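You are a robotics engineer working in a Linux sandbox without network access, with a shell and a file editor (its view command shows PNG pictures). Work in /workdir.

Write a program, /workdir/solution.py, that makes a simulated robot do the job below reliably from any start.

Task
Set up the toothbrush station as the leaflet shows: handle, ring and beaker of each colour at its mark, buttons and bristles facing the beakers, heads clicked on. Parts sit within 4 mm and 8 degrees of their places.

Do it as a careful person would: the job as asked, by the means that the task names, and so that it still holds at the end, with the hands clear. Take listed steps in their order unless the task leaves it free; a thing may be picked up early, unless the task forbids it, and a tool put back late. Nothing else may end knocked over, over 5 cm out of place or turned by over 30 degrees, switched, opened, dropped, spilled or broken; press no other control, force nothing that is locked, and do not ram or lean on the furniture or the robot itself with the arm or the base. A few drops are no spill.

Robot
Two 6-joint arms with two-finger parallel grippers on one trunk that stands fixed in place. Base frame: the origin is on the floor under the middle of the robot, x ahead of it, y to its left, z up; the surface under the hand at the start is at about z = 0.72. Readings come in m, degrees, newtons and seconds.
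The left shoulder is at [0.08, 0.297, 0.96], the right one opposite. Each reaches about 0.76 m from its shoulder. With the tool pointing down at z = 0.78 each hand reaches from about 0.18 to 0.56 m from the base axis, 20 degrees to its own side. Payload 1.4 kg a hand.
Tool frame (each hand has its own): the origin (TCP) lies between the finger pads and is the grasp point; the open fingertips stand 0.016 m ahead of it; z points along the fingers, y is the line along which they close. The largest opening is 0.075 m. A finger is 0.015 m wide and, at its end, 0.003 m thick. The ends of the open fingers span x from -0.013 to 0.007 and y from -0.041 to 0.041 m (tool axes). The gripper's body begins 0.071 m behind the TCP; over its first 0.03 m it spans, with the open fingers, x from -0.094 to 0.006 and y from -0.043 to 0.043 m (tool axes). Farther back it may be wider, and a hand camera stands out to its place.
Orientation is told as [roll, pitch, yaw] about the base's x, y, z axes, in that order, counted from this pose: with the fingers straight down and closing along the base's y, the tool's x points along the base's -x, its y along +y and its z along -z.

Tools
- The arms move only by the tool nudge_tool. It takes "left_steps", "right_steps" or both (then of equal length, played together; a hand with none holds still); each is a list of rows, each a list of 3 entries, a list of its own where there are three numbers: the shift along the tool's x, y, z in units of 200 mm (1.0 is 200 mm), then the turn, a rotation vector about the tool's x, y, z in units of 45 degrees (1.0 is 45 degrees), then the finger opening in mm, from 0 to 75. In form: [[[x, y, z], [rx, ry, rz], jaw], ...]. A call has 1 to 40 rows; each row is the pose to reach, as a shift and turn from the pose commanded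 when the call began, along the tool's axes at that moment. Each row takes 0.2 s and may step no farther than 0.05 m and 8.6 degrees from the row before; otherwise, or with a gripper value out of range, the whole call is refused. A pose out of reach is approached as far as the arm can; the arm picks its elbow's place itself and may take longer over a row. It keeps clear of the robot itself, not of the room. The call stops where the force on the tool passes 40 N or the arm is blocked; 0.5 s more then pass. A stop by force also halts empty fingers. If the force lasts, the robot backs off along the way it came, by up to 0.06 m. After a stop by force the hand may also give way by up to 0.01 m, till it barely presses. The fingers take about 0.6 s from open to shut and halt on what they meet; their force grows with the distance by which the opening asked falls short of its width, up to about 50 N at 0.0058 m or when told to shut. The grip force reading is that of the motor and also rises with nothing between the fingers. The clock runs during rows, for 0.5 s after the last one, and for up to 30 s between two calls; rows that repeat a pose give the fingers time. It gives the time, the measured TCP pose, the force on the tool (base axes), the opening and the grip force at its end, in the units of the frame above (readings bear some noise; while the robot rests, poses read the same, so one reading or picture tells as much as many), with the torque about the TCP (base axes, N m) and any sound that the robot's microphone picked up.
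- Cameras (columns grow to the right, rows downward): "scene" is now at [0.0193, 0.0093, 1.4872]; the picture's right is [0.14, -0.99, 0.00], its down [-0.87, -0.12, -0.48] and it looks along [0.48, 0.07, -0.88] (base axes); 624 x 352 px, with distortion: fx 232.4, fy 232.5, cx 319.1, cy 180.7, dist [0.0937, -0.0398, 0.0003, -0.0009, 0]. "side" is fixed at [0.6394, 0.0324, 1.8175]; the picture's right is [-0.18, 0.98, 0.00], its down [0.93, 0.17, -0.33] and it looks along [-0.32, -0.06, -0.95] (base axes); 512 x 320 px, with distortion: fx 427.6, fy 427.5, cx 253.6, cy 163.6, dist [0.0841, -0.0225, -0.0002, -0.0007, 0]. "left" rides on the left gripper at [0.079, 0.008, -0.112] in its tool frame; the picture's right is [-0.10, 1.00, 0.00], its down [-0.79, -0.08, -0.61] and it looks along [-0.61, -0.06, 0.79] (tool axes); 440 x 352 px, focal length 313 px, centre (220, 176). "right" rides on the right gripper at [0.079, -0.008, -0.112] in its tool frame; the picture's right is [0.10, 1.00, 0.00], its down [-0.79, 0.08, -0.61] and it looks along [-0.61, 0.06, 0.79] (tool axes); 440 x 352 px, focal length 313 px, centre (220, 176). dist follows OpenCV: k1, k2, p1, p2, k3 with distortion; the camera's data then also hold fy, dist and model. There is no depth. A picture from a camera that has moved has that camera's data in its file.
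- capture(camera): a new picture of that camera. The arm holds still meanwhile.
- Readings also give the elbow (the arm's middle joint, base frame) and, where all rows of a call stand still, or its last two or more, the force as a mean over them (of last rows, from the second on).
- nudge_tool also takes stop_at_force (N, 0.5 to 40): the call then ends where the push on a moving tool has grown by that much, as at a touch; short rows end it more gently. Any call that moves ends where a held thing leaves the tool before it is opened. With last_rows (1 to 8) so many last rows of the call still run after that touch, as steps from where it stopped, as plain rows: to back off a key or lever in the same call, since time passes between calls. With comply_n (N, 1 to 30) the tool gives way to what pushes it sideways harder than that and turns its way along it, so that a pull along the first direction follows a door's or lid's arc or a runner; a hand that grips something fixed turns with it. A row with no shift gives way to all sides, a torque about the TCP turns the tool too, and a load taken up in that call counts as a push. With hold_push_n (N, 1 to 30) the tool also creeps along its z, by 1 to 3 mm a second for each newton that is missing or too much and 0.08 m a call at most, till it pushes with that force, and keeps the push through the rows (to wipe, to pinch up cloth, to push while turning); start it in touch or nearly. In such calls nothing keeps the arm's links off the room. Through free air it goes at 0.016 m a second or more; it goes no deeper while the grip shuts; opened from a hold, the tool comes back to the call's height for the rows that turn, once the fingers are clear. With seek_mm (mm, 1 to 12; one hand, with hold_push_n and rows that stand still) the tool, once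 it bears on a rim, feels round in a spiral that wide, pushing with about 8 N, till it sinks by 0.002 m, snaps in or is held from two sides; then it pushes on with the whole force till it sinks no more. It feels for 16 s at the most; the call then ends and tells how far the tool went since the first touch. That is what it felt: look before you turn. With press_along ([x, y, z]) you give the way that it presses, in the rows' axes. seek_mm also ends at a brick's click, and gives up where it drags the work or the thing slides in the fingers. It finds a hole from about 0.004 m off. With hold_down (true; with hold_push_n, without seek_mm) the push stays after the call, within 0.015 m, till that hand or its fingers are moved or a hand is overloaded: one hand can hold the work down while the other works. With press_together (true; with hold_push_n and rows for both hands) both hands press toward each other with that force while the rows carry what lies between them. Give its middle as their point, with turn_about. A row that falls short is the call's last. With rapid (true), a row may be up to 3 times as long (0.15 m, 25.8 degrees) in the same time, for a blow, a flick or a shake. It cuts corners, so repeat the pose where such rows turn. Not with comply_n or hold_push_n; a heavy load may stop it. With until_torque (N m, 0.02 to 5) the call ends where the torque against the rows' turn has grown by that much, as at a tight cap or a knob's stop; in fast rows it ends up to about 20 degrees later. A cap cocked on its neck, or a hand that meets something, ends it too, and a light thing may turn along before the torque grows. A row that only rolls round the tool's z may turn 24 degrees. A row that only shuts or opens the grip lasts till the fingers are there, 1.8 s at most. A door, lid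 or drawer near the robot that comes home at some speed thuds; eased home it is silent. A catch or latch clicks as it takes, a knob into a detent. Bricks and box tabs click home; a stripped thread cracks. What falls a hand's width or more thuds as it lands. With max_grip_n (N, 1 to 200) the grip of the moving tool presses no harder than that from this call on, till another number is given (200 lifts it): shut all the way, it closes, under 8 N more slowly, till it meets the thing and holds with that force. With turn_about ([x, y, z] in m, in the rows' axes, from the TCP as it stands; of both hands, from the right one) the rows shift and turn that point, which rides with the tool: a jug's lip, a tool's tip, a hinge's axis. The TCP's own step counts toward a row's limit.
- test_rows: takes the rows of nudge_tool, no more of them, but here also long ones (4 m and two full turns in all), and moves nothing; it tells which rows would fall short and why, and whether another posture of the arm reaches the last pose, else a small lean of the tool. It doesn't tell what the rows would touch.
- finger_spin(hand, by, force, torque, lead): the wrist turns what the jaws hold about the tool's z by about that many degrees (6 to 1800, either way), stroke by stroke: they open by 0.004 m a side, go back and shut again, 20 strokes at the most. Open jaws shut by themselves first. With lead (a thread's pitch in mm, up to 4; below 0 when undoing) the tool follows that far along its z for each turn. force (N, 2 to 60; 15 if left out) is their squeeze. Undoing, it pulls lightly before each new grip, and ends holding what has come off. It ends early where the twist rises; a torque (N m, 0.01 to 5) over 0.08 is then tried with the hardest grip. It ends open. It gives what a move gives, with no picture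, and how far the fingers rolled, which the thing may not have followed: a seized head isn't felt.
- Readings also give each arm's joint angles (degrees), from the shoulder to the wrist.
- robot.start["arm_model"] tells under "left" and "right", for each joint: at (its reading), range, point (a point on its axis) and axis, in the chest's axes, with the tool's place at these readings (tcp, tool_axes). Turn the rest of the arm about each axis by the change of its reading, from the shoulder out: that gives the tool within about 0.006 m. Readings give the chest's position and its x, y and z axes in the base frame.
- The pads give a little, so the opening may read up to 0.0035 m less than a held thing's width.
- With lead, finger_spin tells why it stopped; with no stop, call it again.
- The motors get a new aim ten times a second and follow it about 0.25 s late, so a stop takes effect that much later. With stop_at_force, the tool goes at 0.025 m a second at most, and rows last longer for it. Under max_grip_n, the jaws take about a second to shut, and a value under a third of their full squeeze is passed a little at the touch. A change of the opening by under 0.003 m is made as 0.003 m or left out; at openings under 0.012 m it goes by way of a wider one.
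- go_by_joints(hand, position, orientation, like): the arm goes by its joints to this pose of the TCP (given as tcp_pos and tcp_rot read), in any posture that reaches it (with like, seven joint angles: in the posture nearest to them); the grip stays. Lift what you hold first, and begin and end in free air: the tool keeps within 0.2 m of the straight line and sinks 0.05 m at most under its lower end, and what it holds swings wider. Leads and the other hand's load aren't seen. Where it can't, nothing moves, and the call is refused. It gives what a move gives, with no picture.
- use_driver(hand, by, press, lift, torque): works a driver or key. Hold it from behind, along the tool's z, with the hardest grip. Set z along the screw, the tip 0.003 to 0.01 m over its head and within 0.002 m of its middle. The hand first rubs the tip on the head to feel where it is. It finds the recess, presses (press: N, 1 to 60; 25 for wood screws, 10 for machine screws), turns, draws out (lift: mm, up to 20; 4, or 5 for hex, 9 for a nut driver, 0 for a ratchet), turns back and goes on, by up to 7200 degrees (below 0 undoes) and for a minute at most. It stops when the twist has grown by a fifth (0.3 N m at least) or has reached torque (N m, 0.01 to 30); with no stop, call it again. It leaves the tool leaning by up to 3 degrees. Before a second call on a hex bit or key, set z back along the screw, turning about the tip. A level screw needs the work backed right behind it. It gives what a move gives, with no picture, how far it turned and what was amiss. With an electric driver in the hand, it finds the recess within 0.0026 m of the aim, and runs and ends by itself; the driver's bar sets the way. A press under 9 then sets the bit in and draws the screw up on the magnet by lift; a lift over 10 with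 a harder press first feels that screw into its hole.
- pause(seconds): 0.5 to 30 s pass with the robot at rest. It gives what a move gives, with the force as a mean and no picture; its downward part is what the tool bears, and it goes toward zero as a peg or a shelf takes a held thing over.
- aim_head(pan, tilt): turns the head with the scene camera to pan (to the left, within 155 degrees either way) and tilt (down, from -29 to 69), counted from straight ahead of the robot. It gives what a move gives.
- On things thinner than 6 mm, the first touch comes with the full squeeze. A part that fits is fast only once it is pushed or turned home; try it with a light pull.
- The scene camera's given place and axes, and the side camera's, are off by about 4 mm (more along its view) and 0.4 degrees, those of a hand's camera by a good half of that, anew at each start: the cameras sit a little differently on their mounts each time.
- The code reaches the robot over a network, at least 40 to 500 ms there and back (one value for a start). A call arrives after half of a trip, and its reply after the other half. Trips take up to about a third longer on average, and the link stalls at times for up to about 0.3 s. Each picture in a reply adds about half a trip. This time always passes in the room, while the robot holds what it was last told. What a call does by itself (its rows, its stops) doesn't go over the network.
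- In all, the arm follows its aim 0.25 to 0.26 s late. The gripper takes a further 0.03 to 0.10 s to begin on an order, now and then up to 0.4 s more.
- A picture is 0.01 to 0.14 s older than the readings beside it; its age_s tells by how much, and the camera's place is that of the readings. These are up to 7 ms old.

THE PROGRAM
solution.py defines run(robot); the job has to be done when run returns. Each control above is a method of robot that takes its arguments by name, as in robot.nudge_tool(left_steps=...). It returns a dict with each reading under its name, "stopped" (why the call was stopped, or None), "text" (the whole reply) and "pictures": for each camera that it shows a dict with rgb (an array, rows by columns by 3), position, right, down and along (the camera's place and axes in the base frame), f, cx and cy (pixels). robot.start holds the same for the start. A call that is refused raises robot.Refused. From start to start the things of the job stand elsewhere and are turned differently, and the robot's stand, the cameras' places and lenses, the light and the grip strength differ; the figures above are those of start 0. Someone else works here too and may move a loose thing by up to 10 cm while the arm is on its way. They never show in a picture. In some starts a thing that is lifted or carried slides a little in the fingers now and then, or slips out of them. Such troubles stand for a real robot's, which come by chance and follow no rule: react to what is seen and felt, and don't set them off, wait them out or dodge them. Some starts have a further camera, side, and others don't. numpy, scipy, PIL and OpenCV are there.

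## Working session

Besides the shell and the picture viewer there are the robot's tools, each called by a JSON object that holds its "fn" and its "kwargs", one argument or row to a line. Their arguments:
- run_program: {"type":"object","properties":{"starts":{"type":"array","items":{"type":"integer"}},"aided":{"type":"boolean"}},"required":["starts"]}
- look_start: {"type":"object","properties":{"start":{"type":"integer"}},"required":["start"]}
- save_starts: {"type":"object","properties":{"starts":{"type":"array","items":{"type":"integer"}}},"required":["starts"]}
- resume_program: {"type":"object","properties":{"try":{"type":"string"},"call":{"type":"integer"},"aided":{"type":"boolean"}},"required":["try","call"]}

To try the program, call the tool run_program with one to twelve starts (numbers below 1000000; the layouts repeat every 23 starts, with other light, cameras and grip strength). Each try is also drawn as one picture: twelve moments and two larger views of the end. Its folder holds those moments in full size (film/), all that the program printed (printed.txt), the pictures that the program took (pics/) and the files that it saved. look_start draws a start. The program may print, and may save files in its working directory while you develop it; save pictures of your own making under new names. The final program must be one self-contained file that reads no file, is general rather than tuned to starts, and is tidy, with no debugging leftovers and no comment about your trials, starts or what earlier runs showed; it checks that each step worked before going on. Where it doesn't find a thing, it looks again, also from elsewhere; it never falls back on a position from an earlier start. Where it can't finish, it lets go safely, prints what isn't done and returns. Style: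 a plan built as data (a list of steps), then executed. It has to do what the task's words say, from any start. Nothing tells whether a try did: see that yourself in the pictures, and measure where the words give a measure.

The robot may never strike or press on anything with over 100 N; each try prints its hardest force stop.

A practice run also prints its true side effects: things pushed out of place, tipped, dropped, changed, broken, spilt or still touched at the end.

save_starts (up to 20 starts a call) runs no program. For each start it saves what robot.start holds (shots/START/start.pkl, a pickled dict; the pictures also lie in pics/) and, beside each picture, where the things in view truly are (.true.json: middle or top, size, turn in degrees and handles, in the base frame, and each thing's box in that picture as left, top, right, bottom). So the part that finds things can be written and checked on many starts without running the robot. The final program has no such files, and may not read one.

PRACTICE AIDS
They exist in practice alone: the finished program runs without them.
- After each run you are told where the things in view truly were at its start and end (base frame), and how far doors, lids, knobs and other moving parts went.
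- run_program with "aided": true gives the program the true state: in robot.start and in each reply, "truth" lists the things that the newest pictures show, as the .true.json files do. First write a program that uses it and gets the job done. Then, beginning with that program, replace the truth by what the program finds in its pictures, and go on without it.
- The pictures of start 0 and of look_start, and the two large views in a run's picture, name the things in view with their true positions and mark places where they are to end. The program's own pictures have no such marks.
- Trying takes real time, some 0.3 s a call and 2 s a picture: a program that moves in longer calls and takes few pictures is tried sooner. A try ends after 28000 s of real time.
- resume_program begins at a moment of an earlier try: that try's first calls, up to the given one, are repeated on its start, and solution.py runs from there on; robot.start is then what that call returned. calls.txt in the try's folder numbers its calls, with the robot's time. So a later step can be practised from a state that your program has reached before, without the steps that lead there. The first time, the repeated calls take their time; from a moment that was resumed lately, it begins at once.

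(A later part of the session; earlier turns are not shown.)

```bash
cd /workdir && cat src/e_arm.py src/f_cell.py
```

```text
# ---------------------------------------------------------------------------- arms

OPEN = 75.
JOINT_FRICTION = np.array([.2, .3, -.28, .18, .24, .22]) * DEG
JOINT_STIFFNESS = np.array([80e3, 80e3, 80e3, 10e3, 10e3, 10e3])
DITHER = (2.5, -2.2, 1.9, -1.6, 1.3, -1., .7, -.4, 0., 0.)
LINK_RADIUS = 42.
RACK_TOP = TABLE + 25
CAMERA_DIP = 52.4


class Trouble(Exception):
    """Something did not go as planned."""


def line(start, end, pace):
    """Poses after start up to end, pace mm apart at the most."""
    way = between(start, end)
    count = int(max(np.linalg.norm(way[3:]) / pace, np.linalg.norm(way[:3]) / (pace * .2 * DEG))) + 1
    return list(start @ motion(np.outer(np.arange(1, count + 1) / count, way)))


def link_points(side, tool):
    """Points along the upper arm, the forearm and the wrist."""
    joints = solve_arm(side, tool)[1]
    shares = np.linspace(0, 1, 7)[:, None]
    return np.concatenate([joints[..., k:k + 1, :] * (1 - shares) + joints[..., k + 1:k + 2, :] * shares
                           for k in (1, 2, 3)], -2)


class Arm:
    """One arm with its gripper and camera. Poses given to it are true poses in the room."""

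    def __init__(self, cell, name):
        self.cell, self.name, self.side = cell, name, 1 if name == 'left' else -1
        self.mount, start = camera_mount(self.side), cell.robot.start
        self.bias = np.zeros(3)
        self.command = self.reading_in(start)
        self.tool = Tool(cell.belief, self.side, self.command)
        self.camera = Body(cell.belief, self.tool, self.mount, sigmas(.25, .25, 1.4, 3.))
        self.fingers = [Fixture(cell.belief, self.tool, np.eye(4), finger_shape(side), 'finger')
                        for side in (1, -1)]
        self.palm = Fixture(cell.belief, self.tool, np.eye(4), palm_shape(self.side), 'palm')
        self.white, self.balanced = WHITE, False
        self.rest = hand_pose((330, 400 * self.side, 1030), 10 * self.side, 25)
        self.trim, self.jaw, self.held, self.grasp = np.zeros(6), OPEN, None, None
        self.take(start)

    @property
    def pose(self):
        return self.tool.pose

    @property
    def other(self):
        return self.cell.arms[self.cell.arms[0] is self]

    def reading_in(self, reply):
        axes = Rotation.from_euler('xyz', reply[f'{self.name}_tcp_rot'], degrees=True).as_matrix()
        return frame(np.array(reply[f'{self.name}_tcp_pos']) * 1000 + self.bias, axes) @ FINGERS_DOWN

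    def take(self, reply):
        self.tool.read(self.reading_in(reply))
        self.width = reply[f'{self.name}_width'] * 1000
        self.force = np.array(reply[f'{self.name}_contact_force'])
        for finger, side in zip(self.fingers, (1, -1)):
            finger.local = shift(0, side * self.width / 2)

    def capture(self):
        picture = self.cell.robot.capture(camera=self.name)['pictures'][self.name]
        reading = picture_pose(picture) @ inverse(self.mount)
        self.bias += .3 * np.clip(reading[:3, 3] - self.tool.reading[:3, 3], -1, 1)
        self.tool.read(reading)
        return View(picture, self.camera, self.white, self.cell.bodies())

    # -- moving

    def follow(self, commands, jaw=None, **options):
        """Runs through commanded poses, one row each; gives the reply of the last call."""
        self.jaw = self.jaw if jaw is None else float(np.clip(jaw, 0, OPEN))
        for first in range(0, len(commands), 40):
            ways = [between(self.command, pose) for pose in commands[first:first + 40]]
            rows = [[(way[3:] / 200).tolist(), (way[:3] / DEG / 45).tolist(), self.jaw] for way in ways]
            reply = self.cell.call('nudge_tool', **{f'{self.name}_steps': rows}, **options)
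            self.command = commands[first + len(rows) - 1]
            if reply['stopped']:
                self.command = self.tool.reading
                break
        if self.held and self.width < self.grasp.width - 6:
            part, self.held = self.held, None
            part.attach(None)
            part.known = False
            raise Trouble(f'the {part.name} slipped out of the fingers')
        return reply

    def command_for(self, pose):
        return self.tool.reading_for(pose) @ motion(self.trim)

    def move(self, *poses, pace=10., jaw=None, **options):
        """Goes along straight lines through the poses, coming to rest at each."""
        commands = [self.command]
        for pose in poses:
            legs = line(commands[-1], self.command_for(pose), pace)
            ease = line(([commands[-1]] + legs)[-2], legs[-1], pace / 2.5)
            commands += legs[:-1] + ease + [legs[-1]]
        return self.follow(commands[1:], jaw, **options)

    def bent(self, command, size, force=(0, 0, 0), point=(0, 0, 0)):
        """The command with all joints turned by size times their friction's dead band, and by
        as much as they give when the hand presses with a force at a point of the tool."""
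        _, points, axes = solve_arm(self.side, command)
        torques = dot(np.cross(carry(command, np.array([point], float)) - points, force), axes)
        angles = size * JOINT_FRICTION + torques / JOINT_STIFFNESS
        for joint in (frame(points, rotation(axes * angles[:, None])) @ frame(-points))[::-1]:
            command = joint @ command
        return command

    def creep(self, *poses, pace=1.5, force=(0, 0, 0), point=(0, 0, 0)):
        """Goes slowly through the poses, pressing with a force; a dither keeps the joints free."""
        commands = [self.command]
        for pose in poses:
            commands += line(commands[-1], self.bent(self.command_for(pose), 0, force, point), pace)
        sizes = [1.2 * (-1) ** k for k in range(len(commands) - 1)] + list(DITHER[-5:])
        return self.follow([self.bent(command, size)
                            for command, size in zip(commands[1:] + commands[-1:] * 5, sizes)])

    def settle(self, pose, tolerance=1., tries=2):
        """Comes to rest at a nearby pose; a fading dither takes the joints' friction out."""
        for _ in range(tries):
            command = self.command_for(pose)
            self.follow(line(self.command, command, 8) + [self.bent(command, size) for size in DITHER])
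            miss = between(self.pose, pose)
            self.trim += miss * np.clip(np.linalg.norm(miss[3:]) / 2, .5, .9)
            if np.linalg.norm(miss[3:]) < tolerance:
                break

    def set_jaw(self, jaw, **options):
        self.follow([self.command], jaw, **options)

    # -- keeping clear

    @contextlib.contextmanager
    def imagined(self, pose):
        """Lets the other arm plan as if this hand were at pose."""
        self.tool.pose, before = pose, self.tool.pose
        try:
            yield
        finally:
            self.tool.pose = before

    def clearance(self, poses, jaw, ignore=(), load=None, floor_height=RACK_TOP):
        """For each pose, the gap between the hand (with a load: shape, pose in the hand) and the room."""
        shapes = [(self.palm.shape, np.eye(4))] + [(finger.shape, shift(0, side * jaw / 2))
                                                   for finger, side in zip(self.fingers, (1, -1))]
        shapes += [load] if load else []
        own = (self.palm, *self.fingers, self.held, *ignore)
        cloud = np.concatenate([self.cell.wall] + [carry(body.pose, body.shape.cloud)
                                                   for body in self.cell.bodies() if body not in own])
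        links, other_links = link_points(self.side, poses), link_points(-self.side, self.other.pose)
        other_hand = carry(self.other.pose, self.other.palm.shape.cloud[::12])
        gaps = np.minimum.reduce([
            cdist(links.reshape(-1, 3), points).reshape(len(poses), -1).min(1) - radius
            for points, radius in ((other_links, 2 * LINK_RADIUS + 15), (other_hand, LINK_RADIUS + 15))])
        gaps = np.minimum(gaps, 60.)
        for shape, local in shapes:
            placed = poses @ local
            corners = carry(placed, shape.corners)
            floor = RACK_TOP if shape is self.palm.shape else floor_height
            gaps = np.minimum.reduce([gaps, corners[..., 2].min(1) - floor,
                                      *(3 * solid.distance(corners).min(1) for solid in self.cell.trunk)])
            for k, back in enumerate(inverse(placed)):
                points, joints = carry(back, cloud), carry(back, other_links)
                points = points[((points > shape.low - gaps[k]) & (points < shape.high + gaps[k])).all(1)]
                for solid in shape.solids:
                    gaps[k] = min(gaps[k], solid.distance(points).min(initial=np.inf),
                                  solid.distance(joints).min() - LINK_RADIUS - 15)
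        return gaps

    def slack(self, poses):
        return joint_slack(self.side, self.tool.reading_for(poses))

    def route(self, goal, jaw):
        """The poses to pass on the clearest way to the goal, and by how much it lacks room."""
        start, load = self.pose, (self.held.shape, self.held.local) if self.held else None
        end_gaps = self.clearance(np.array([start, goal]), jaw, load=load)
        inward = unit((SHOULDER * [1, self.side, 0] - goal[:3, 3] - start[:3, 3] +
                       SHOULDER * [1, self.side, 0]) * [1, 1, 0])
        best = None, np.inf
        for height, pull in itertools.product((0, 850, 890, 930, 970, 1010, 1060), (0, 60)):
            raised = [frame(inward * pull + UP * max(0, height - pose[2, 3])) @ pose
                      for pose in (start, goal)]
            stops = [pose for pose, end in zip(raised, (start, goal)) if not np.allclose(pose, end)]
            stops.append(goal)
            poses = np.array([pose for a, b in zip([start] + stops, stops) for pose in line(a, b, 16)])
            if self.slack(poses)[1:].min(initial=9) < min(0, self.slack(start)):
                continue
            wanted = np.minimum.reduce([
                np.minimum(gap + .2 * np.linalg.norm(poses[:, :3, 3] - end[:3, 3], axis=1) - 3, 25)
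                for gap, end in zip(end_gaps, (start, goal))])
            lack = (wanted - self.clearance(poses, jaw, load=load)).max()
            if lack < best[1]:
                best = stops, lack
            if lack <= 0:
                break
        return best

    def travel(self, goal, jaw=None):
        """Goes to a pose in free air, around everything that is known."""
        widest = self.width if self.held else max(self.width, self.jaw if jaw is None else jaw)
        stops, lack = self.route(goal, widest)
        if lack > 8:
            self.other.park()
            stops, lack = self.route(goal, widest)
        if lack > 15:
            raise Trouble(f'the {self.name} hand has no clear way')
        self.move(*stops, pace=22 if self.held else 32, jaw=jaw)
        if np.linalg.norm(between(self.pose, goal)[3:]) > 20:
            self.command = self.tool.reading
            raise Trouble(f'the {self.name} hand fell short of its goal')

    def park(self):
        goal = frame(self.rest[:3, 3], self.pose[:3, :3]) if self.held else self.rest
        if np.linalg.norm(self.pose[:3, 3] - goal[:3, 3]) > 30:
            self.move(*(self.route(goal, self.width)[0] or [goal]), pace=32)

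    def vantage(self, points, distances, elevations, cost, subjects=()):
        """The hand pose of least cost from which the camera has the points in sight, or None.

        cost takes the camera's bearings, distances and elevations. The points come to lie off the
        camera's axis, clear of the fingers; the subjects may hide them.
        """
        bearing, distance, elevation, skew = grid(np.arange(-128, 129, 8), distances, elevations,
                                                  (0, -18, 18)).T
        sight = (turn(bearing) @ turn(elevation, (0, 1, 0)))[:, :3, 0]
        eyes = points.mean(0) - distance[:, None] * sight
        poses = hand_pose((0, 0, 0), bearing, CAMERA_DIP - elevation + 10)
        poses = poses @ turn(skew, self.mount[:3, 1])
        poses[:, :3, 3] = eyes - poses[:, :3, :3] @ self.mount[:3, 3]
        slack = self.slack(poses)
        other_hand = carry(self.other.pose, self.other.palm.shape.cloud[::12])
        apart = cdist(carry(poses, np.array([[0., 0, -20]]))[:, 0], other_hand).min(1)
        costs = cost(bearing, distance, elevation) + ramp(slack, 20, 0) + abs(skew) / 25
        costs += self.cell.whim(len(costs))
        usable = np.nonzero((slack > 5) & (apart > 45))[0]
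        own = (self.palm, *self.fingers, *subjects)
        room = {body: body.pose for body in self.cell.bodies() if body not in own}
        links = link_points(-self.side, self.other.pose)
        for k in usable[np.argsort(costs[usable])]:
            lengths = np.linalg.norm(points - eyes[k], axis=1)
            hidden = first_hits(eyes[k], unit(points - eyes[k]), room)[2] < lengths
            ray = eyes[k] + np.outer(np.linspace(0, distance[k], 12), sight[k])
            if (hidden.mean() < .3 and cdist(ray, links).min() > LINK_RADIUS
                    and self.clearance(poses[k:k + 1], self.width)[0] > 20):
                say('   vantage', bearing[k], distance[k], elevation[k], skew[k])
                return poses[k]
        return None


# ---------------------------------------------------------------------------- the work cell

SEARCH_X, SEARCH_Y = (180, 820), (-620, 620)
MAP_CELL = 5.
STANDING = spread(sigmas(.7, 25, 6, 2.5))


Kind = collections.namedtuple('Kind', 'shape hand racked pad heights tilts opening squeeze depth lean')
Kind.__doc__ = """How a kind of part is handled.

hand is 0 for the left and 1 for the right; racked is the height up to which its rack hides it.
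pad is the point between the pads (tool x and z) that takes the part's axis at one of the heights,
with one of the tilts; opening is added to its width, and squeeze is the grip's force. depth is how
far it sinks into its seat, and lean (degrees toward x and y) is how it is tipped to enter.
"""
KINDS = {
    'handle': Kind(handle_shape, 0, 22, (-4, 4), (72, 78, 66), (34, 40, 46, 52), 20, 45, 24, (-3, -3)),
    'ring': Kind(ring_shape, 0, 0, (3, 14.4), (2.4,), (20, 28, 36, 44, 12), 18, 25, 25, (0, 0)),
    'head': Kind(head_shape, 0, 0, (-2, 7), (13,), (36, 44, 52, 28, 60), 20, 45, 17, (0, 0)),
    'dispenser': Kind(dispenser_shape, 1, 22, (-3, 7), (97,), (56, 62, 68, 74), 18, 45, 24, (0, -5)),
    'timer': Kind(timer_shape, 1, 14, (-3, 7), (72,), (56, 62, 68, 74, 80), 18, 30, 24, (0, -5)),
    'beaker': Kind(beaker_shape, 1, 0, (-5, 2), (58, 50), (40, 48, 32, 56, 24), 22, 25, 6, (0, 0)),
}


class Part(Body):
    """A part of the station; it is known once it has been found in a picture."""

    def __init__(self, belief, kind, colour, shape):
        super().__init__(belief, None, np.eye(4), np.zeros(6), shape, f'{colour} {kind}'.strip())
        self.kind, self.colour = kind, colour
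        self.known, self.placed = False, False
        self.has_front = kind in ('base', 'handle', 'head')

    @property
    def sunk(self):
        """Up to this height a rack may hide the part."""
        return KINDS[self.kind].racked or -np.inf if self.kind in KINDS and not self.parent else -np.inf


class Cell:
    """The robot and what it knows of the table."""

    def __init__(self, robot):
        self.robot, self.belief, self.attempt = robot, Belief(), 0
        self.time = 0
        self.arms = [Arm(self, 'left'), Arm(self, 'right')]
        self.base = Part(self.belief, 'base', '', base_shape())
        colours = dict(dispenser=('mint', 'orange'), timer=('sand',))
        self.parts = [Part(self.belief, name, colour, kind.shape(colour))
                      for name, kind in KINDS.items() for colour in colours.get(name, BRUSH_COLOURS)]
        self.trunk, self.earlier = trunk_solids(), []
        self.map_axes = [np.arange(*span, MAP_CELL) for span in (SEARCH_X, SEARCH_Y)]
        self.room, self.wall = np.zeros([len(axis) for axis in self.map_axes]), np.zeros((0, 3))

    def part(self, kind, colour):
        return next(part for part in self.parts if (part.kind, part.colour) == (kind, colour))

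    def bodies(self):
        grippers = [body for arm in self.arms for body in (arm.palm, *arm.fingers)]
        return [part for part in (self.base, *self.parts) if part.known] + grippers

    def call(self, control, **arguments):
        reply = getattr(self.robot, control)(**arguments)
        for arm in self.arms:
            arm.take(reply)
        self.time = reply['time_s']
        return reply

    def whim(self, count):
        """Random costs that make a repeated attempt choose other poses than the one before."""
        return np.random.default_rng(self.attempt).normal(size=count) * .6 * (self.attempt > 0)

    # -- looking

    def fit(self, view, body, extra):
        doubt = body.doubt(view.camera) + extra
        distance = np.linalg.norm(body.pose[:3, 3] - view.camera.pose[:3, 3])
        wide = np.sqrt(np.trace(doubt[3:, 3:])) * view.focal / distance > 2.5
        fit = view.track(body, view.search(body, doubt) if wide else np.zeros(6), doubt)
        fit.surprise = fit.small @ np.linalg.solve(doubt, fit.small)
        return fit

    def observe(self, view, body, leeway=None):
        """Measures a body in a picture: True if seen, False if missing, None if out of sight.

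        leeway is the covariance of a motion that may have happened unnoticed.
        """
        fit = self.fit(view, body, spread(sigmas(.3, .3, .4, .4)))
        least = 100 if body is self.base else 12
        if leeway is not None and (fit.share < .7 or fit.surprise > 16):
            loose = self.fit(view, body, leeway + spread(sigmas(.3, .3, .4, .4)))
            gain = loose.share - fit.share
            if loose.count >= max(1.5 * least, .6 * fit.count) and loose.share > .75 and (
                    gain > .2 or fit.surprise > 16 and gain > -.03):
                body.loosen(leeway)
                fit = loose
        if fit.count < least:
            return None
        if fit.share < .6 or fit.surprise > 40:
            return False
        self.belief.fuse(body.against(view.camera), fit.information, fit.pull)
        return True

    def leeway(self, part):
        """The covariance of what may happen to a part between two looks."""
        if isinstance(part.parent, Tool):
            return spread(np.array([.3 * DEG, 6 * DEG, .3 * DEG, 4, .1, 4]), inverse(part.local))
        if part is self.base:
            return spread(sigmas(.1, 4, 8, .2))
        return spread(sigmas(1.5, 3, .5, 2) if part.placed else sigmas(1, 12, 6, 2))

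    def look(self, arm, *parts):
        """Takes a picture and measures the base and the parts; tells for each if it was seen."""
        self.view = view = arm.capture()
        if self.base.known and not arm.balanced:
            pose = self.base.pose @ motion(view.search(self.base, self.base.doubt(view.camera)))
            white = view.balance(self.base, pose)
            if white is not None:
                arm.white = arm.white * white
        seen = {part: self.observe(view, part, self.leeway(part)) if part.known else None
                for part in dict.fromkeys((self.base, *parts))}
        arm.balanced |= bool(seen[self.base])
        return seen

    def detect(self, view, part):
        """Searches a whole picture for a part that stands on the table or on a tray."""
        places = grid(*self.map_axes, (TABLE + 4,))
        places = places[view.within(view.project(shift(z=part.shape.centre[2]), places), 0)]
        poses, best = frame(places) @ turn(-90), (0, None)
        merit = view.promise(part, poses)
        poses, merit = poses[merit > .1], merit[merit > .1]
        for earlier in self.earlier if len(poses) else ():
            merit += .6 * earlier.promise(part, poses)
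        for pose, promise in peaks(poses, merit, 3):
            part.restart(None, pose, STANDING)
            fit = self.fit(view, part, 0)
            pose = pose @ motion(fit.small)
            agreement = view.scores(part, pose, pose[None])[0]
            if fit.count >= 12 and fit.share > .6 and agreement > .4:
                best = max(best, (fit.share + agreement + promise, pose), key=lambda pair: pair[0])
        if best[0]:
            part.restart(None, upright(best[1]), STANDING)
            self.stand(part)
            part.known = bool(self.observe(view, part))
            view.bodies, view.maps = self.bodies(), {}
        return part.known

    def stand(self, part):
        """Takes in that a part stands upright on the table or on a tray."""
        pose = upright(part.pose)
        pose[2, 3] = TABLE + (4 if part.kind == 'ring' else 5)
        part.assume(None, pose, sigmas(.7, np.inf, np.inf, 2.5))

    def chart(self, view):
        """Maps how much bare table lies round each place, and the leaflet that hides the rest."""
        wood = np.float32(likeness(view.rgb, 'wood') > .4)
        view.paint(wood, self.base.pose, Solid(None, box(*np.c_[self.base.shape.low - 8,
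                                                                self.base.shape.high + 8])), 1)
        bare = pick_pixels(wood, view.project(np.eye(4), grid(*self.map_axes, (TABLE,))))
        bare = cv2.medianBlur(np.uint8(bare > .5).reshape(self.room.shape), 3)
        self.room = MAP_CELL * (cv2.distanceTransform(bare, cv2.DIST_L2, 5)
                                - cv2.distanceTransform(1 - bare, cv2.DIST_L2, 5))
        farthest = (bare * self.map_axes[0][:, None]).max(0)
        self.wall = np.array([(x + 10, y, z) for x, y in zip(farthest[::2], self.map_axes[1][::2])
                              for z in TABLE + np.arange(0, 300, 15) if x > 500]).reshape(-1, 3)

    def room_at(self, points):
        cells = (points[..., :2] - [SEARCH_X[0], SEARCH_Y[0]]) / MAP_CELL
        return pick_pixels(self.room, cells[..., ::-1], cv2.BORDER_REPLICATE)

    # -- searching

    def overview(self, pan=0., tilt=60.):
        """Finds the base roughly with the head's camera, and charts the table."""
        for arm in self.arms:
            arm.park()
        self.call('aim_head', pan=pan, tilt=tilt)
        picture = self.robot.capture(camera='scene')['pictures']['scene']
        view = View(picture, Fixture(self.belief, None, picture_pose(picture)), WHITE, [])
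        poses = frame(grid(np.arange(240, 700, 10), np.arange(-300, 300, 10), (TABLE,)))
        poses = (poses[:, None] @ turn(np.arange(0, 360, 8))).reshape(-1, 4, 4)
        self.base.known = False
        for pose, _ in peaks(poses, view.promise(self.base, poses), 1):
            self.base.restart(None, pose, spread(sigmas(.1, 5, 8, .5)))
            pose = pose @ motion(view.search(self.base, self.base.doubt(None)))
            self.base.restart(None, frame((*pose[:2, 3], TABLE)) @ turn(heading(pose)),
                              spread(sigmas(.1, 3, 7, .5)))
            self.base.known = True
            view.balance(self.base, self.base.pose)
            self.chart(view)
        self.earlier = [view.frozen()]
        return view

    def view_from_above(self, arm, point, swing=0., distance=340.):
        """Brings a hand's camera high over a point; swing turns it off the arm's own bearing."""
        outward = np.degrees(np.arctan2(point[1] - SHOULDER[1] * arm.side, point[0] - SHOULDER[0]))
        pose = arm.vantage(np.array([point]), (distance, distance + 40), (45, 55, 65, 75, 85),
                           lambda bearing, far, elevation: abs(wrap(bearing - outward - swing)) / 40
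                           + abs(elevation - 55) / 30 + far / 100, self.bodies())
        if pose is not None:
            arm.travel(pose)
        return pose is not None

    def measure_base(self, arm, swings):
        """Looks at the base and at the hand's own fingers, which calibrates that arm."""
        seen = False
        for swing in swings:
            if self.view_from_above(arm, self.base.pose[:3, 3], swing * arm.side, 320.):
                seen |= bool(self.look(arm)[self.base])
                for finger in arm.fingers:
                    self.observe(self.view, finger)
        return seen

    def search(self, arm, parts, spots):
        """Looks at one spot after another till all of the parts are found."""
        for x, y in spots:
            if all(part.known for part in parts):
                break
            if self.view_from_above(arm, np.array([x, y, TABLE + 30])):
                self.look(arm, *parts)
                for part in parts:
                    if not part.known:
                        self.detect(self.view, part)
                self.earlier.append(self.view.frozen())
        return all(part.known for part in parts)
```

```bash
cd /workdir && cat src/g_work.py src/h_base.py src/i_plan.py
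```

```text
# ---------------------------------------------------------------------------- picking and placing

APPROACH = 45.
FEELING_OFFSETS = ((0, 0), (0, 0), (0, -1), (1.2, 0), (-1.2, 0), (0, 1.2), (1.3, -1.5), (-1.3, -1.5))
CLICK_FORCES = (6, 10, 13, 16, 19, 22)


def holder_of(cell, part):
    """The body that takes a part, and the part's place on it."""
    if part.kind in ('ring', 'head'):
        return cell.part('handle', part.colour), shift(z=SHOULDER_Z if part.kind == 'ring' else COLLAR_TOP)
    return cell.base, shift(MARK_X[part.colour], RECESS_Y if part.kind == 'beaker' else POCKET_Y, SEAT_Z)


def seat_of(cell, part):
    holder, local = holder_of(cell, part)
    return holder.pose @ local


def rise_of(cell, part):
    """Where the part's foot is, seen from its seat."""
    return (inverse(seat_of(cell, part)) @ part.pose)[:3, 3]


def width_of(part, height):
    """The part's width across the fingers at a height."""
    solid = next(solid for solid in part.shape.solids[::-1]
                 if solid.low[2] <= height and solid.low[1] < 0 < solid.high[1])
    return 2 * solid.high[0] if height > solid.high[2] else 2 * (
        100 - solid.entry(np.array([100., 0, height]), np.array([[-1., 0, 0]]))[0])


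def backed_off(poses, distance):
    """Tool poses drawn back along the fingers."""
    return poses @ shift(z=-distance)


class Grasp:
    """A hand's pose on a part, and the turn about its axis with which the part is set in."""

    def __init__(self, part, height, tilt, yaw, twist=0.):
        kind = KINDS[part.kind]
        self.local = hand_pose((0, 0, height), yaw, tilt) @ shift(-kind.pad[0], 0, -kind.pad[1])
        self.height, self.tilt, self.yaw, self.twist = height, tilt, yaw, twist
        self.width, self.origin = width_of(part, height), None
        self.opening = min(self.width + kind.opening, OPEN)


def best_of(arm, paths, jaw, ignore, bonus):
    """Of paths (rows of tool poses), the index and the merit of the roomiest one within reach."""
    slack = arm.slack(paths).min(1)
    hope = np.minimum(slack / 2, 12) + bonus
    best = None, -np.inf
    for k in np.argsort(-hope):
        if slack[k] > 3 and hope[k] > best[1]:
            gap = arm.clearance(paths[k], jaw, ignore, floor_height=-np.inf).min()
            merit = hope[k] - 3 * max(0, 6 - gap) - .5 * max(0, 14 - gap)
            if gap > 0 and merit > best[1]:
                best = k, merit
    return best


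def plan_grasp(cell, arm, part):
    """The grasp that leaves the most room both where the part stands and at its seat."""
    kind, seat, start = KINDS[part.kind], seat_of(cell, part), upright(part.pose)
    holder = holder_of(cell, part)[0]
    yaws = {'handle': np.array([90.]), 'head': np.arange(50., 131, 10)}.get(part.kind, np.arange(0., 360, 10))
    best = None, -np.inf
    for rank, (height, tilt) in enumerate(itertools.product(kind.heights, kind.tilts)):
        if 12 - rank * .7 < best[1]:
            break
        grasps = [Grasp(part, height, tilt, yaw) for yaw in yaws]
        tools = np.array([grasp.local for grasp in grasps])
        taking = start @ np.stack([tools, backed_off(tools, APPROACH), shift(z=30) @ tools], 1)
        setting = seat @ np.stack([tools, backed_off(tools, 25), shift(z=kind.depth + 8) @ tools], 1)
        in_hand = carry(inverse(tools[0]), part.shape.cloud)
        if min(solid.distance(in_hand).min() for solid in arm.palm.shape.solids) < 4:
            continue
        ignore = (part, holder, cell.part('ring', part.colour)) if holder is not cell.base else (part,)
        groups = [[k] for k in range(len(yaws))] if part.has_front else [list(range(len(yaws)))]
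        for group in groups:
            square = -abs(wrap(yaws[group] - 90)) / 40
            take, first = best_of(arm, taking[group], grasps[0].opening, (part,), 0 * square)
            put, second = best_of(arm, setting[group], grasps[0].width + 6, ignore, square)
            if take is not None and put is not None and min(first, second) - rank * .7 > best[1]:
                grasp = grasps[group[take]]
                grasp.twist = yaws[group[put]] - grasp.yaw
                best = grasp, min(first, second) - rank * .7
    if best[0] is None:
        raise Trouble(f'there is no clear grasp of the {part.name}')
    return best[0]


def pick(cell, arm, part):
    """Takes a part from where it stands."""
    if np.linalg.norm(arm.other.pose[:2, 3] - part.pose[:2, 3]) < 220:
        arm.other.park()
    with arm.other.imagined(arm.other.rest):
        kind, grasp = KINDS[part.kind], plan_grasp(cell, arm, part)
    say('   grasp', grasp.height, grasp.tilt, grasp.yaw, grasp.twist)
    stance = upright(part.pose)

    def goal():
        pose = part.pose if part.kind != 'ring' else upright(part.pose)
        return (pose if part.has_front else pose @ turn(heading(stance) - heading(pose))) @ grasp.local

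    arm.travel(backed_off(goal(), APPROACH), grasp.opening)
    if not cell.look(arm, part)[part] or np.linalg.norm(part.pose[:3, 3] - stance[:3, 3]) > 12:
        part.known = False
        raise Trouble(f'the {part.name} is no longer where it was')
    arm.move(backed_off(goal(), 22), pace=8)
    arm.settle(goal(), tries=1)
    cell.look(arm, part)
    if np.linalg.norm(between(arm.pose, goal())[3:]) > 1.2:
        arm.settle(goal(), tries=1)
    miss = between(goal(), arm.pose)
    arm.set_jaw(0, max_grip_n=kind.squeeze)
    say('   miss', miss[3:], 'width', arm.width, grasp.width)
    if abs(arm.width - grasp.width) > 5:
        arm.set_jaw(grasp.opening)
        arm.move(backed_off(arm.pose, APPROACH))
        part.known = False
        raise Trouble(f'the fingers missed the {part.name}')
    in_hand = inverse(grasp.local @ motion(miss * [0, 1, 0, 1, 0, 1]))
    part.restart(arm.tool, in_hand, spread(np.array([.5 * DEG, 1.5 * DEG, .5 * DEG, .8, .2, .8]),
                                           inverse(in_hand)) + spread(sigmas(0, 1.5, 0, 0)))
    arm.held, arm.grasp, grasp.origin, part.placed = part, grasp, arm.pose, False
    arm.move(shift(z=kind.depth + 12 if kind.racked else 30) @ arm.pose, pace=6)
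    cell.look(arm, part)


def watch(cell, carrier, goal, point, subjects):
    """Sets the other hand's camera where it sees a point from the side, with the carrier at goal."""
    observer = carrier.other
    facing = heading(goal @ FINGERS_DOWN)
    points = point + grid((-8, 8), (-8, 8), (2, 14))
    with carrier.imagined(goal):
        pose = observer.vantage(points, (190, 220, 260, 300, 350, 400), (12, 20, 28, 36, 45),
                                lambda bearing, far, elevation: abs(abs(wrap(bearing - facing)) - 70) / 25
                                + far / 60 + abs(elevation - 28) / 25, subjects)
    if pose is None:
        raise Trouble('the other hand finds no place to watch from')
    observer.travel(pose, OPEN)


class Placing:
    """Sets the held part into its seat, watched by the other hand."""

    def __init__(self, cell, arm):
        self.cell, self.arm, self.part = cell, arm, arm.held
        self.kind, self.holder = KINDS[self.part.kind], holder_of(cell, self.part)[0]
        self.facing = heading(seat_of(cell, self.part) @ turn(arm.grasp.twist) @ arm.grasp.local
                              @ FINGERS_DOWN)

    @property
    def rise(self):
        return rise_of(self.cell, self.part)

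    def goal(self, height, offset=(0, 0), leaning=0.):
        """The hand's pose with the part so high over its seat."""
        pose, hand = seat_of(self.cell, self.part) @ shift(*offset, height), inverse(self.part.local)
        spin = 0 if self.part.has_front else self.facing - heading(pose @ hand @ FINGERS_DOWN)
        return pose @ turn(leaning, np.cross(UP, (*self.kind.lean, 0))) @ turn(spin) @ hand

    def look(self, arm):
        brushes = [part for part in self.cell.parts if part.kind == 'handle' and part.placed]
        return self.cell.look(arm, *brushes, self.holder, self.part)

    def approach(self):
        cell, arm, depth = self.cell, self.arm, self.kind.depth
        hover = self.goal(depth + 8)
        watch(cell, arm, hover, carry(seat_of(cell, self.part), depth * UP[None])[0],
              (self.part, self.holder))
        if not self.look(arm.other)[self.holder]:
            cell.base.known = False
            raise Trouble(f'the {self.holder.name} is no longer where it was')
        arm.travel(frame(-50 * turn(self.facing)[:3, 0] + 6 * UP) @ self.goal(depth + 8))
        self.look(arm)
        arm.move(self.goal(depth + 11), pace=8)
        arm.settle(self.goal(depth + 7), tries=1)
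        self.look(arm)

    def enter(self):
        """Feels for the opening, with the lower edge of the foot first where the fit is tight."""
        arm, depth, low_side = self.arm, self.kind.depth, unit(np.array(self.kind.lean, float))
        entered = max(depth - 10, -3)
        for offset in np.array(FEELING_OFFSETS, float):
            above = depth + 3 + np.linalg.norm(low_side), offset - 2 * low_side, 1
            arm.settle(self.goal(*above), tries=1)
            self.look(arm.other)
            if np.linalg.norm(self.rise[:2] - above[1]) > .6:
                arm.settle(self.goal(*above), tries=1)
            say('   above', self.rise, 'rot', between(seat_of(self.cell, self.part), self.part.pose)[:3] / DEG)
            way = [(depth - 4, offset - 2 * low_side, 1), (depth - 6, offset + 4 * low_side, 1)]
            arm.creep(*[self.goal(*stop) for stop in way if low_side.any()],
                      self.goal(entered, offset + low_side, .3))
            say('   peck', offset, '->', self.rise, arm.force)
            if self.rise[2] < (depth + entered) / 2 + 1.5:
                return
        raise Trouble(f'the {self.part.name} does not go in')

    def press(self):
        """Lowers the part to its seat; a head is pressed till it snaps on."""
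        arm, snaps = self.arm, self.part.kind == 'head'
        arm.creep(self.goal(-2), pace=2)
        say('   down', self.rise, arm.force)
        for force in CLICK_FORCES if snaps else (2, 4, 6):
            reply = arm.creep(self.goal(-1), pace=4, force=-force * UP, point=self.part.local[:3, 3])
            say('   push', force, self.rise, between(seat_of(self.cell, self.part), self.part.pose)[:3] / DEG, arm.force)
            home = 'snap' in reply['text'] or 'click' in reply['text'] if snaps else self.rise[2] < 2
            if home or reply['stopped']:
                break
        arm.creep(self.goal(max(self.rise[2], 0) - 1), pace=5)
        say('   eased', self.rise, arm.force)
        if not home:
            raise Trouble(f'the {self.part.name} does not go home')

    def release(self):
        arm, part = self.arm, self.part
        arm.held, part.placed = None, True
        arm.set_jaw(arm.width + 7)
        part.attach(self.holder)
        part.loosen(spread(sigmas(1, 2, .6, 1.5)))
        arm.move(backed_off(arm.pose, APPROACH), pace=6)
        if not self.look(arm.other)[part]:
            self.look(arm)
        say('   left', self.rise, 'rot', between(seat_of(self.cell, part), part.pose)[:3] / DEG)


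def place(cell, arm, part):
    placing = Placing(cell, arm)
    placing.approach()
    try:
        placing.enter()
        placing.press()
    except Trouble:
        if arm.held:
            arm.move(placing.goal(placing.kind.depth + 15), pace=4)
        raise
    placing.release()


# ---------------------------------------------------------------------------- moving the base

BASE_WEIGHT = 12.
BASE_RIM = np.r_[grid(np.linspace(-1, 1, 13), (-1, 1), (0,)),
                 grid((-1, 1), np.linspace(-1, 1, 5), (0,))] * np.r_[BASE_HALF, 0]

BaseGrip = collections.namedtuple('BaseGrip', 'local width lift')
BASE_GRIPS = (
    [BaseGrip(hand_pose((0, POCKET_Y, 35), yaw, tilt), BASE_HALF[1] - BLOCK_FRONT, 12)
     for tilt in (10, 0, 22, -12, 34) for yaw in (0, 180)]
    + [BaseGrip(hand_pose((x, RECESS_Y, SEAT_Z), yaw, tilt) @ shift(-5.9, 0, -14.7), 24, 0)
       for x in (0, -74, 74) for tilt in (20, 35, 50) for yaw in (90, 270)])


def on_table(places):
    """Poses of the base from rows of x, y and heading."""
    return shift(places[..., 0], places[..., 1], TABLE) @ turn(places[..., 2])


def comfort(cell, poses):
    """For poses of the base, how far the arms stay from their limits at the outer seats."""
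    worst = np.full(len(poses), 20.)
    for part in cell.parts:
        if abs(MARK_X[part.colour]) < 50:
            continue
        kind, (holder, seat) = KINDS[part.kind], holder_of(cell, part)
        seat = seat if holder is cell.base else holder_of(cell, holder)[1] @ seat
        yaws = (90,) if part.kind in ('handle', 'dispenser') else (70, 90, 110)
        tools = np.array([Grasp(part, kind.heights[0], tilt, yaw).local
                          for tilt in kind.tilts[:4] for yaw in yaws])
        tools, arm = poses[:, None] @ seat @ shift(z=kind.depth) @ tools, cell.arms[kind.hand]
        gaps = cell.trunk[0].distance(carry(tools, arm.palm.shape.corners[::3])).min(-1)
        worst = np.minimum(worst, np.minimum(joint_slack(arm.side, tools), gaps / 2).max(1))
    return worst


def base_route(cell):
    """Poses that lead the base to where both arms reach all seats; none if it is there already."""
    start = np.r_[cell.base.pose[:2, 3], heading(cell.base.pose)]

    def room(places):
        return cell.room_at(carry(on_table(places), BASE_RIM)).min(-1)

    goals = grid(np.arange(340, 570, 10), np.arange(-180, 181, 10), np.arange(-125, -54, 5))
    goals = goals[room(goals) > 9]
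    ease = comfort(cell, on_table(np.r_[goals, [start]]))
    if ease[-1] >= min(ease.max() - 3, 12):
        return []
    goal = goals[np.argmax(ease[:-1] + np.minimum(room(goals), 25) / 8
                           - np.linalg.norm(goals[:, :2] - start[:2], axis=1) / 200)]
    best = None, np.inf
    short = wrap(goal[2] - start[2])
    for swing in (short, short - 360 * np.sign(short)):
        end = np.r_[goal[:2], start[2] + swing]
        for via in [None, *grid(np.arange(330, 480, 15), goal[1] + np.arange(-45, 46, 5))]:
            keys = np.array([start, end] if via is None else
                            [start, np.r_[via, start[2]], np.r_[via, end[2]], end])
            along = np.r_[0, np.cumsum(np.linalg.norm(np.diff(keys, axis=0) * [1, 1, 2], axis=1))]
            steps = np.linspace(0, along[-1], int(along[-1] / 6) + 2)
            places = np.stack([np.interp(steps, along, column) for column in keys.T], 1)
            wanted = np.minimum(room(start) + steps / 5, 9)
            cost = along[-1] + 40 * (wanted - room(places)).max(initial=0) + places[:, 0].mean() / 2
            if cost < best[1]:
                best = on_table(places), cost
    return best[0]


def choose_base_grip(cell, route):
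    """The arm and the grip that take the base farthest along a route, and how far that is."""
    best = None, 1
    for arm, (rank, grip) in itertools.product(cell.arms, enumerate(BASE_GRIPS)):
        tools = np.r_[[backed_off(route[0] @ grip.local, APPROACH)], shift(z=grip.lift) @ route @ grip.local]
        slack = arm.slack(tools)
        count = np.argmin(np.r_[slack, 0] > 6) - 1
        merit = count * (1 if grip.lift else .2) + min(slack[:count + 2].min(), 25) / 10 - rank / 20
        if arm.held or count < 3 or merit < best[1]:
            continue
        with arm.other.imagined(arm.other.rest):
            gaps = arm.clearance(tools[:count + 1:2], grip.width + 26, (cell.base,), floor_height=-np.inf)
        if gaps.min() > 8:
            best = (arm, grip, count), merit
    if best[0] is None:
        raise Trouble('there is no clear grip on the base')
    return best[0]


def move_base(cell, route):
    """Carries the base by its block, or draws it by a wall, along as much of a route as it can."""
    base = cell.base
    arm, grip, count = choose_base_grip(cell, route)
    say('   base grip', arm.name, grip.width, count, len(route), route[count - 1][:2, 3], heading(route[count - 1]))
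    arm.other.park()
    arm.travel(backed_off(base.pose @ grip.local, APPROACH), grip.width + 26)
    if not cell.look(arm)[base] or np.linalg.norm(base.pose[:3, 3] - route[0][:3, 3]) > 15:
        base.known = False
        raise Trouble('the base is no longer where it was')
    arm.move(backed_off(base.pose @ grip.local, 25), pace=8)
    arm.settle(base.pose @ grip.local)
    arm.set_jaw(0, max_grip_n=200)
    say('   width', arm.width)
    if abs(arm.width - grip.width) < 5:
        base.attach(arm.tool)
        hand, centre = inverse(base.local), carry(base.local, np.array([[0., 8, 14]]))[0]
        load = BASE_WEIGHT * UP * (1 if grip.lift else -.2)
        raised = [arm.bent(arm.command_for(shift(z=grip.lift) @ pose @ hand), 0, load, centre)
                  for pose in route[:count]]
        arm.follow(line(arm.command, raised[0], 5) + raised[1:] + raised[-1:] * 2)
        say('   carried', base.pose[:3, 3], heading(base.pose), lean(base.pose))
        lag = frame((route[count - 1] - base.pose)[:3, 3] * [1, 1, 0])
        arm.creep(lag @ route[count - 1] @ hand, pace=3)
        arm.creep(shift(z=TABLE - base.pose[2, 3]) @ upright(base.pose) @ hand, pace=3)
        say('   set', base.pose[:3, 3], heading(base.pose), lean(base.pose))
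        base.restart(None, shift(*base.pose[:2, 3], TABLE) @ turn(heading(base.pose)),
                     spread(sigmas(.7, 3, 6, 2)))
    arm.set_jaw(grip.width + 20)
    arm.move(backed_off(arm.pose, APPROACH + 25), pace=8)
    if not cell.measure_base(arm, (0,)):
        base.known = False
        raise Trouble('the base is not where it was set down')


def arrange_base(cell):
    """Turns the base to face the robot, within easy reach of both arms."""
    for _ in range(6):
        route = base_route(cell)
        if not len(route):
            return
        move_base(cell, route)
    raise Trouble('the base does not come within reach')


# ---------------------------------------------------------------------------- the job

ATTEMPTS = 5
TRAY_SPOTS = ((500, 310), (350, 310), (600, 310), (400, 420), (400, 220), (520, 430), (520, 200),
              (290, 400), (290, 230))

Step = collections.namedtuple('Step', 'title action subjects')


def find_base(cell):
    """Finds the base with the head's camera, and measures it with the free hands' cameras."""
    for pan in (0, 20, -20):
        cell.overview(pan)
        seen = []
        for arm in cell.arms:
            if cell.base.known and not arm.held:
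                seen.append(cell.measure_base(arm, (0, 45)))
                arm.park()
        cell.base.known = any(seen)
        if cell.base.known:
            return
    raise Trouble('the base is not to be seen')


def find_parts(cell):
    """Looks over the trays on both sides of the base for all parts that are not known."""
    for hand, arm in enumerate(cell.arms):
        parts = [part for part in cell.parts if KINDS[part.kind].hand == hand]
        cell.search(arm, parts, [(x, cell.base.pose[1, 3] + arm.side * y) for x, y in TRAY_SPOTS])
        arm.park()


def find_again(cell, arm, part):
    """Looks for a part round the place where it was last seen, then all over its tray."""
    spots = [part.pose[:2, 3] + offset for offset in ((0, 0), (-70, 0), (70, 0))]
    spots += [(x, cell.base.pose[1, 3] + arm.side * y) for x, y in TRAY_SPOTS]
    arm.other.park()
    if not cell.search(arm, [part], spots):
        raise Trouble(f'the {part.name} is not to be seen')


def set_up_base(cell):
    if not cell.base.known:
        find_base(cell)
    arrange_base(cell)


def install(cell, part):
    """Brings a part to its seat, from whatever state an earlier attempt has left."""
    arm = cell.arms[KINDS[part.kind].hand]
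    if not cell.base.known:
        set_up_base(cell)
    if arm.held is not part:
        if not part.known:
            find_again(cell, arm, part)
        pick(cell, arm, part)
    place(cell, arm, part)


def put_back(arm):
    """Returns the held part to where it was taken from."""
    arm.travel(shift(z=40) @ arm.grasp.origin)
    arm.creep(arm.grasp.origin, pace=3)
    part, arm.held = arm.held, None
    arm.set_jaw(arm.grasp.opening)
    part.attach(None)
    arm.move(backed_off(arm.pose, APPROACH), pace=8)


def clear_hands(cell):
    for arm in cell.arms:
        arm.park()


def make_plan(cell):
    """The leaflet's steps: base, handles, rings, heads, dispensers and timer, beakers."""
    return [Step('find the base', find_base, ()),
            Step('find the parts', find_parts, ()),
            Step('turn the base to the front', set_up_base, ()),
            *(Step(f'set in the {part.name}', install, (part,)) for part in cell.parts),
            Step('clear the hands', clear_hands, ())]


def carry_out(cell, step):
    """Tries a step several times, each time a little differently; gives what stood in the way."""
    for cell.attempt in range(ATTEMPTS):
        say('==', step.title, cell.attempt, f'{cell.time:.0f}s')
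        try:
            step.action(cell, *step.subjects)
            return None
        except (Trouble, cell.robot.Refused) as trouble:
            reason = str(trouble)
            say('!', step.title, reason, f'#{cell.robot.n}')
    for arm in cell.arms:
        if arm.held:
            with contextlib.suppress(Trouble):
                put_back(arm)
    return reason


def run(robot):
    cell = Cell(robot)
    for step in make_plan(cell):
        reason = carry_out(cell, step)
        if reason:
            print(f'Not done: {step.title} ({reason})')
```

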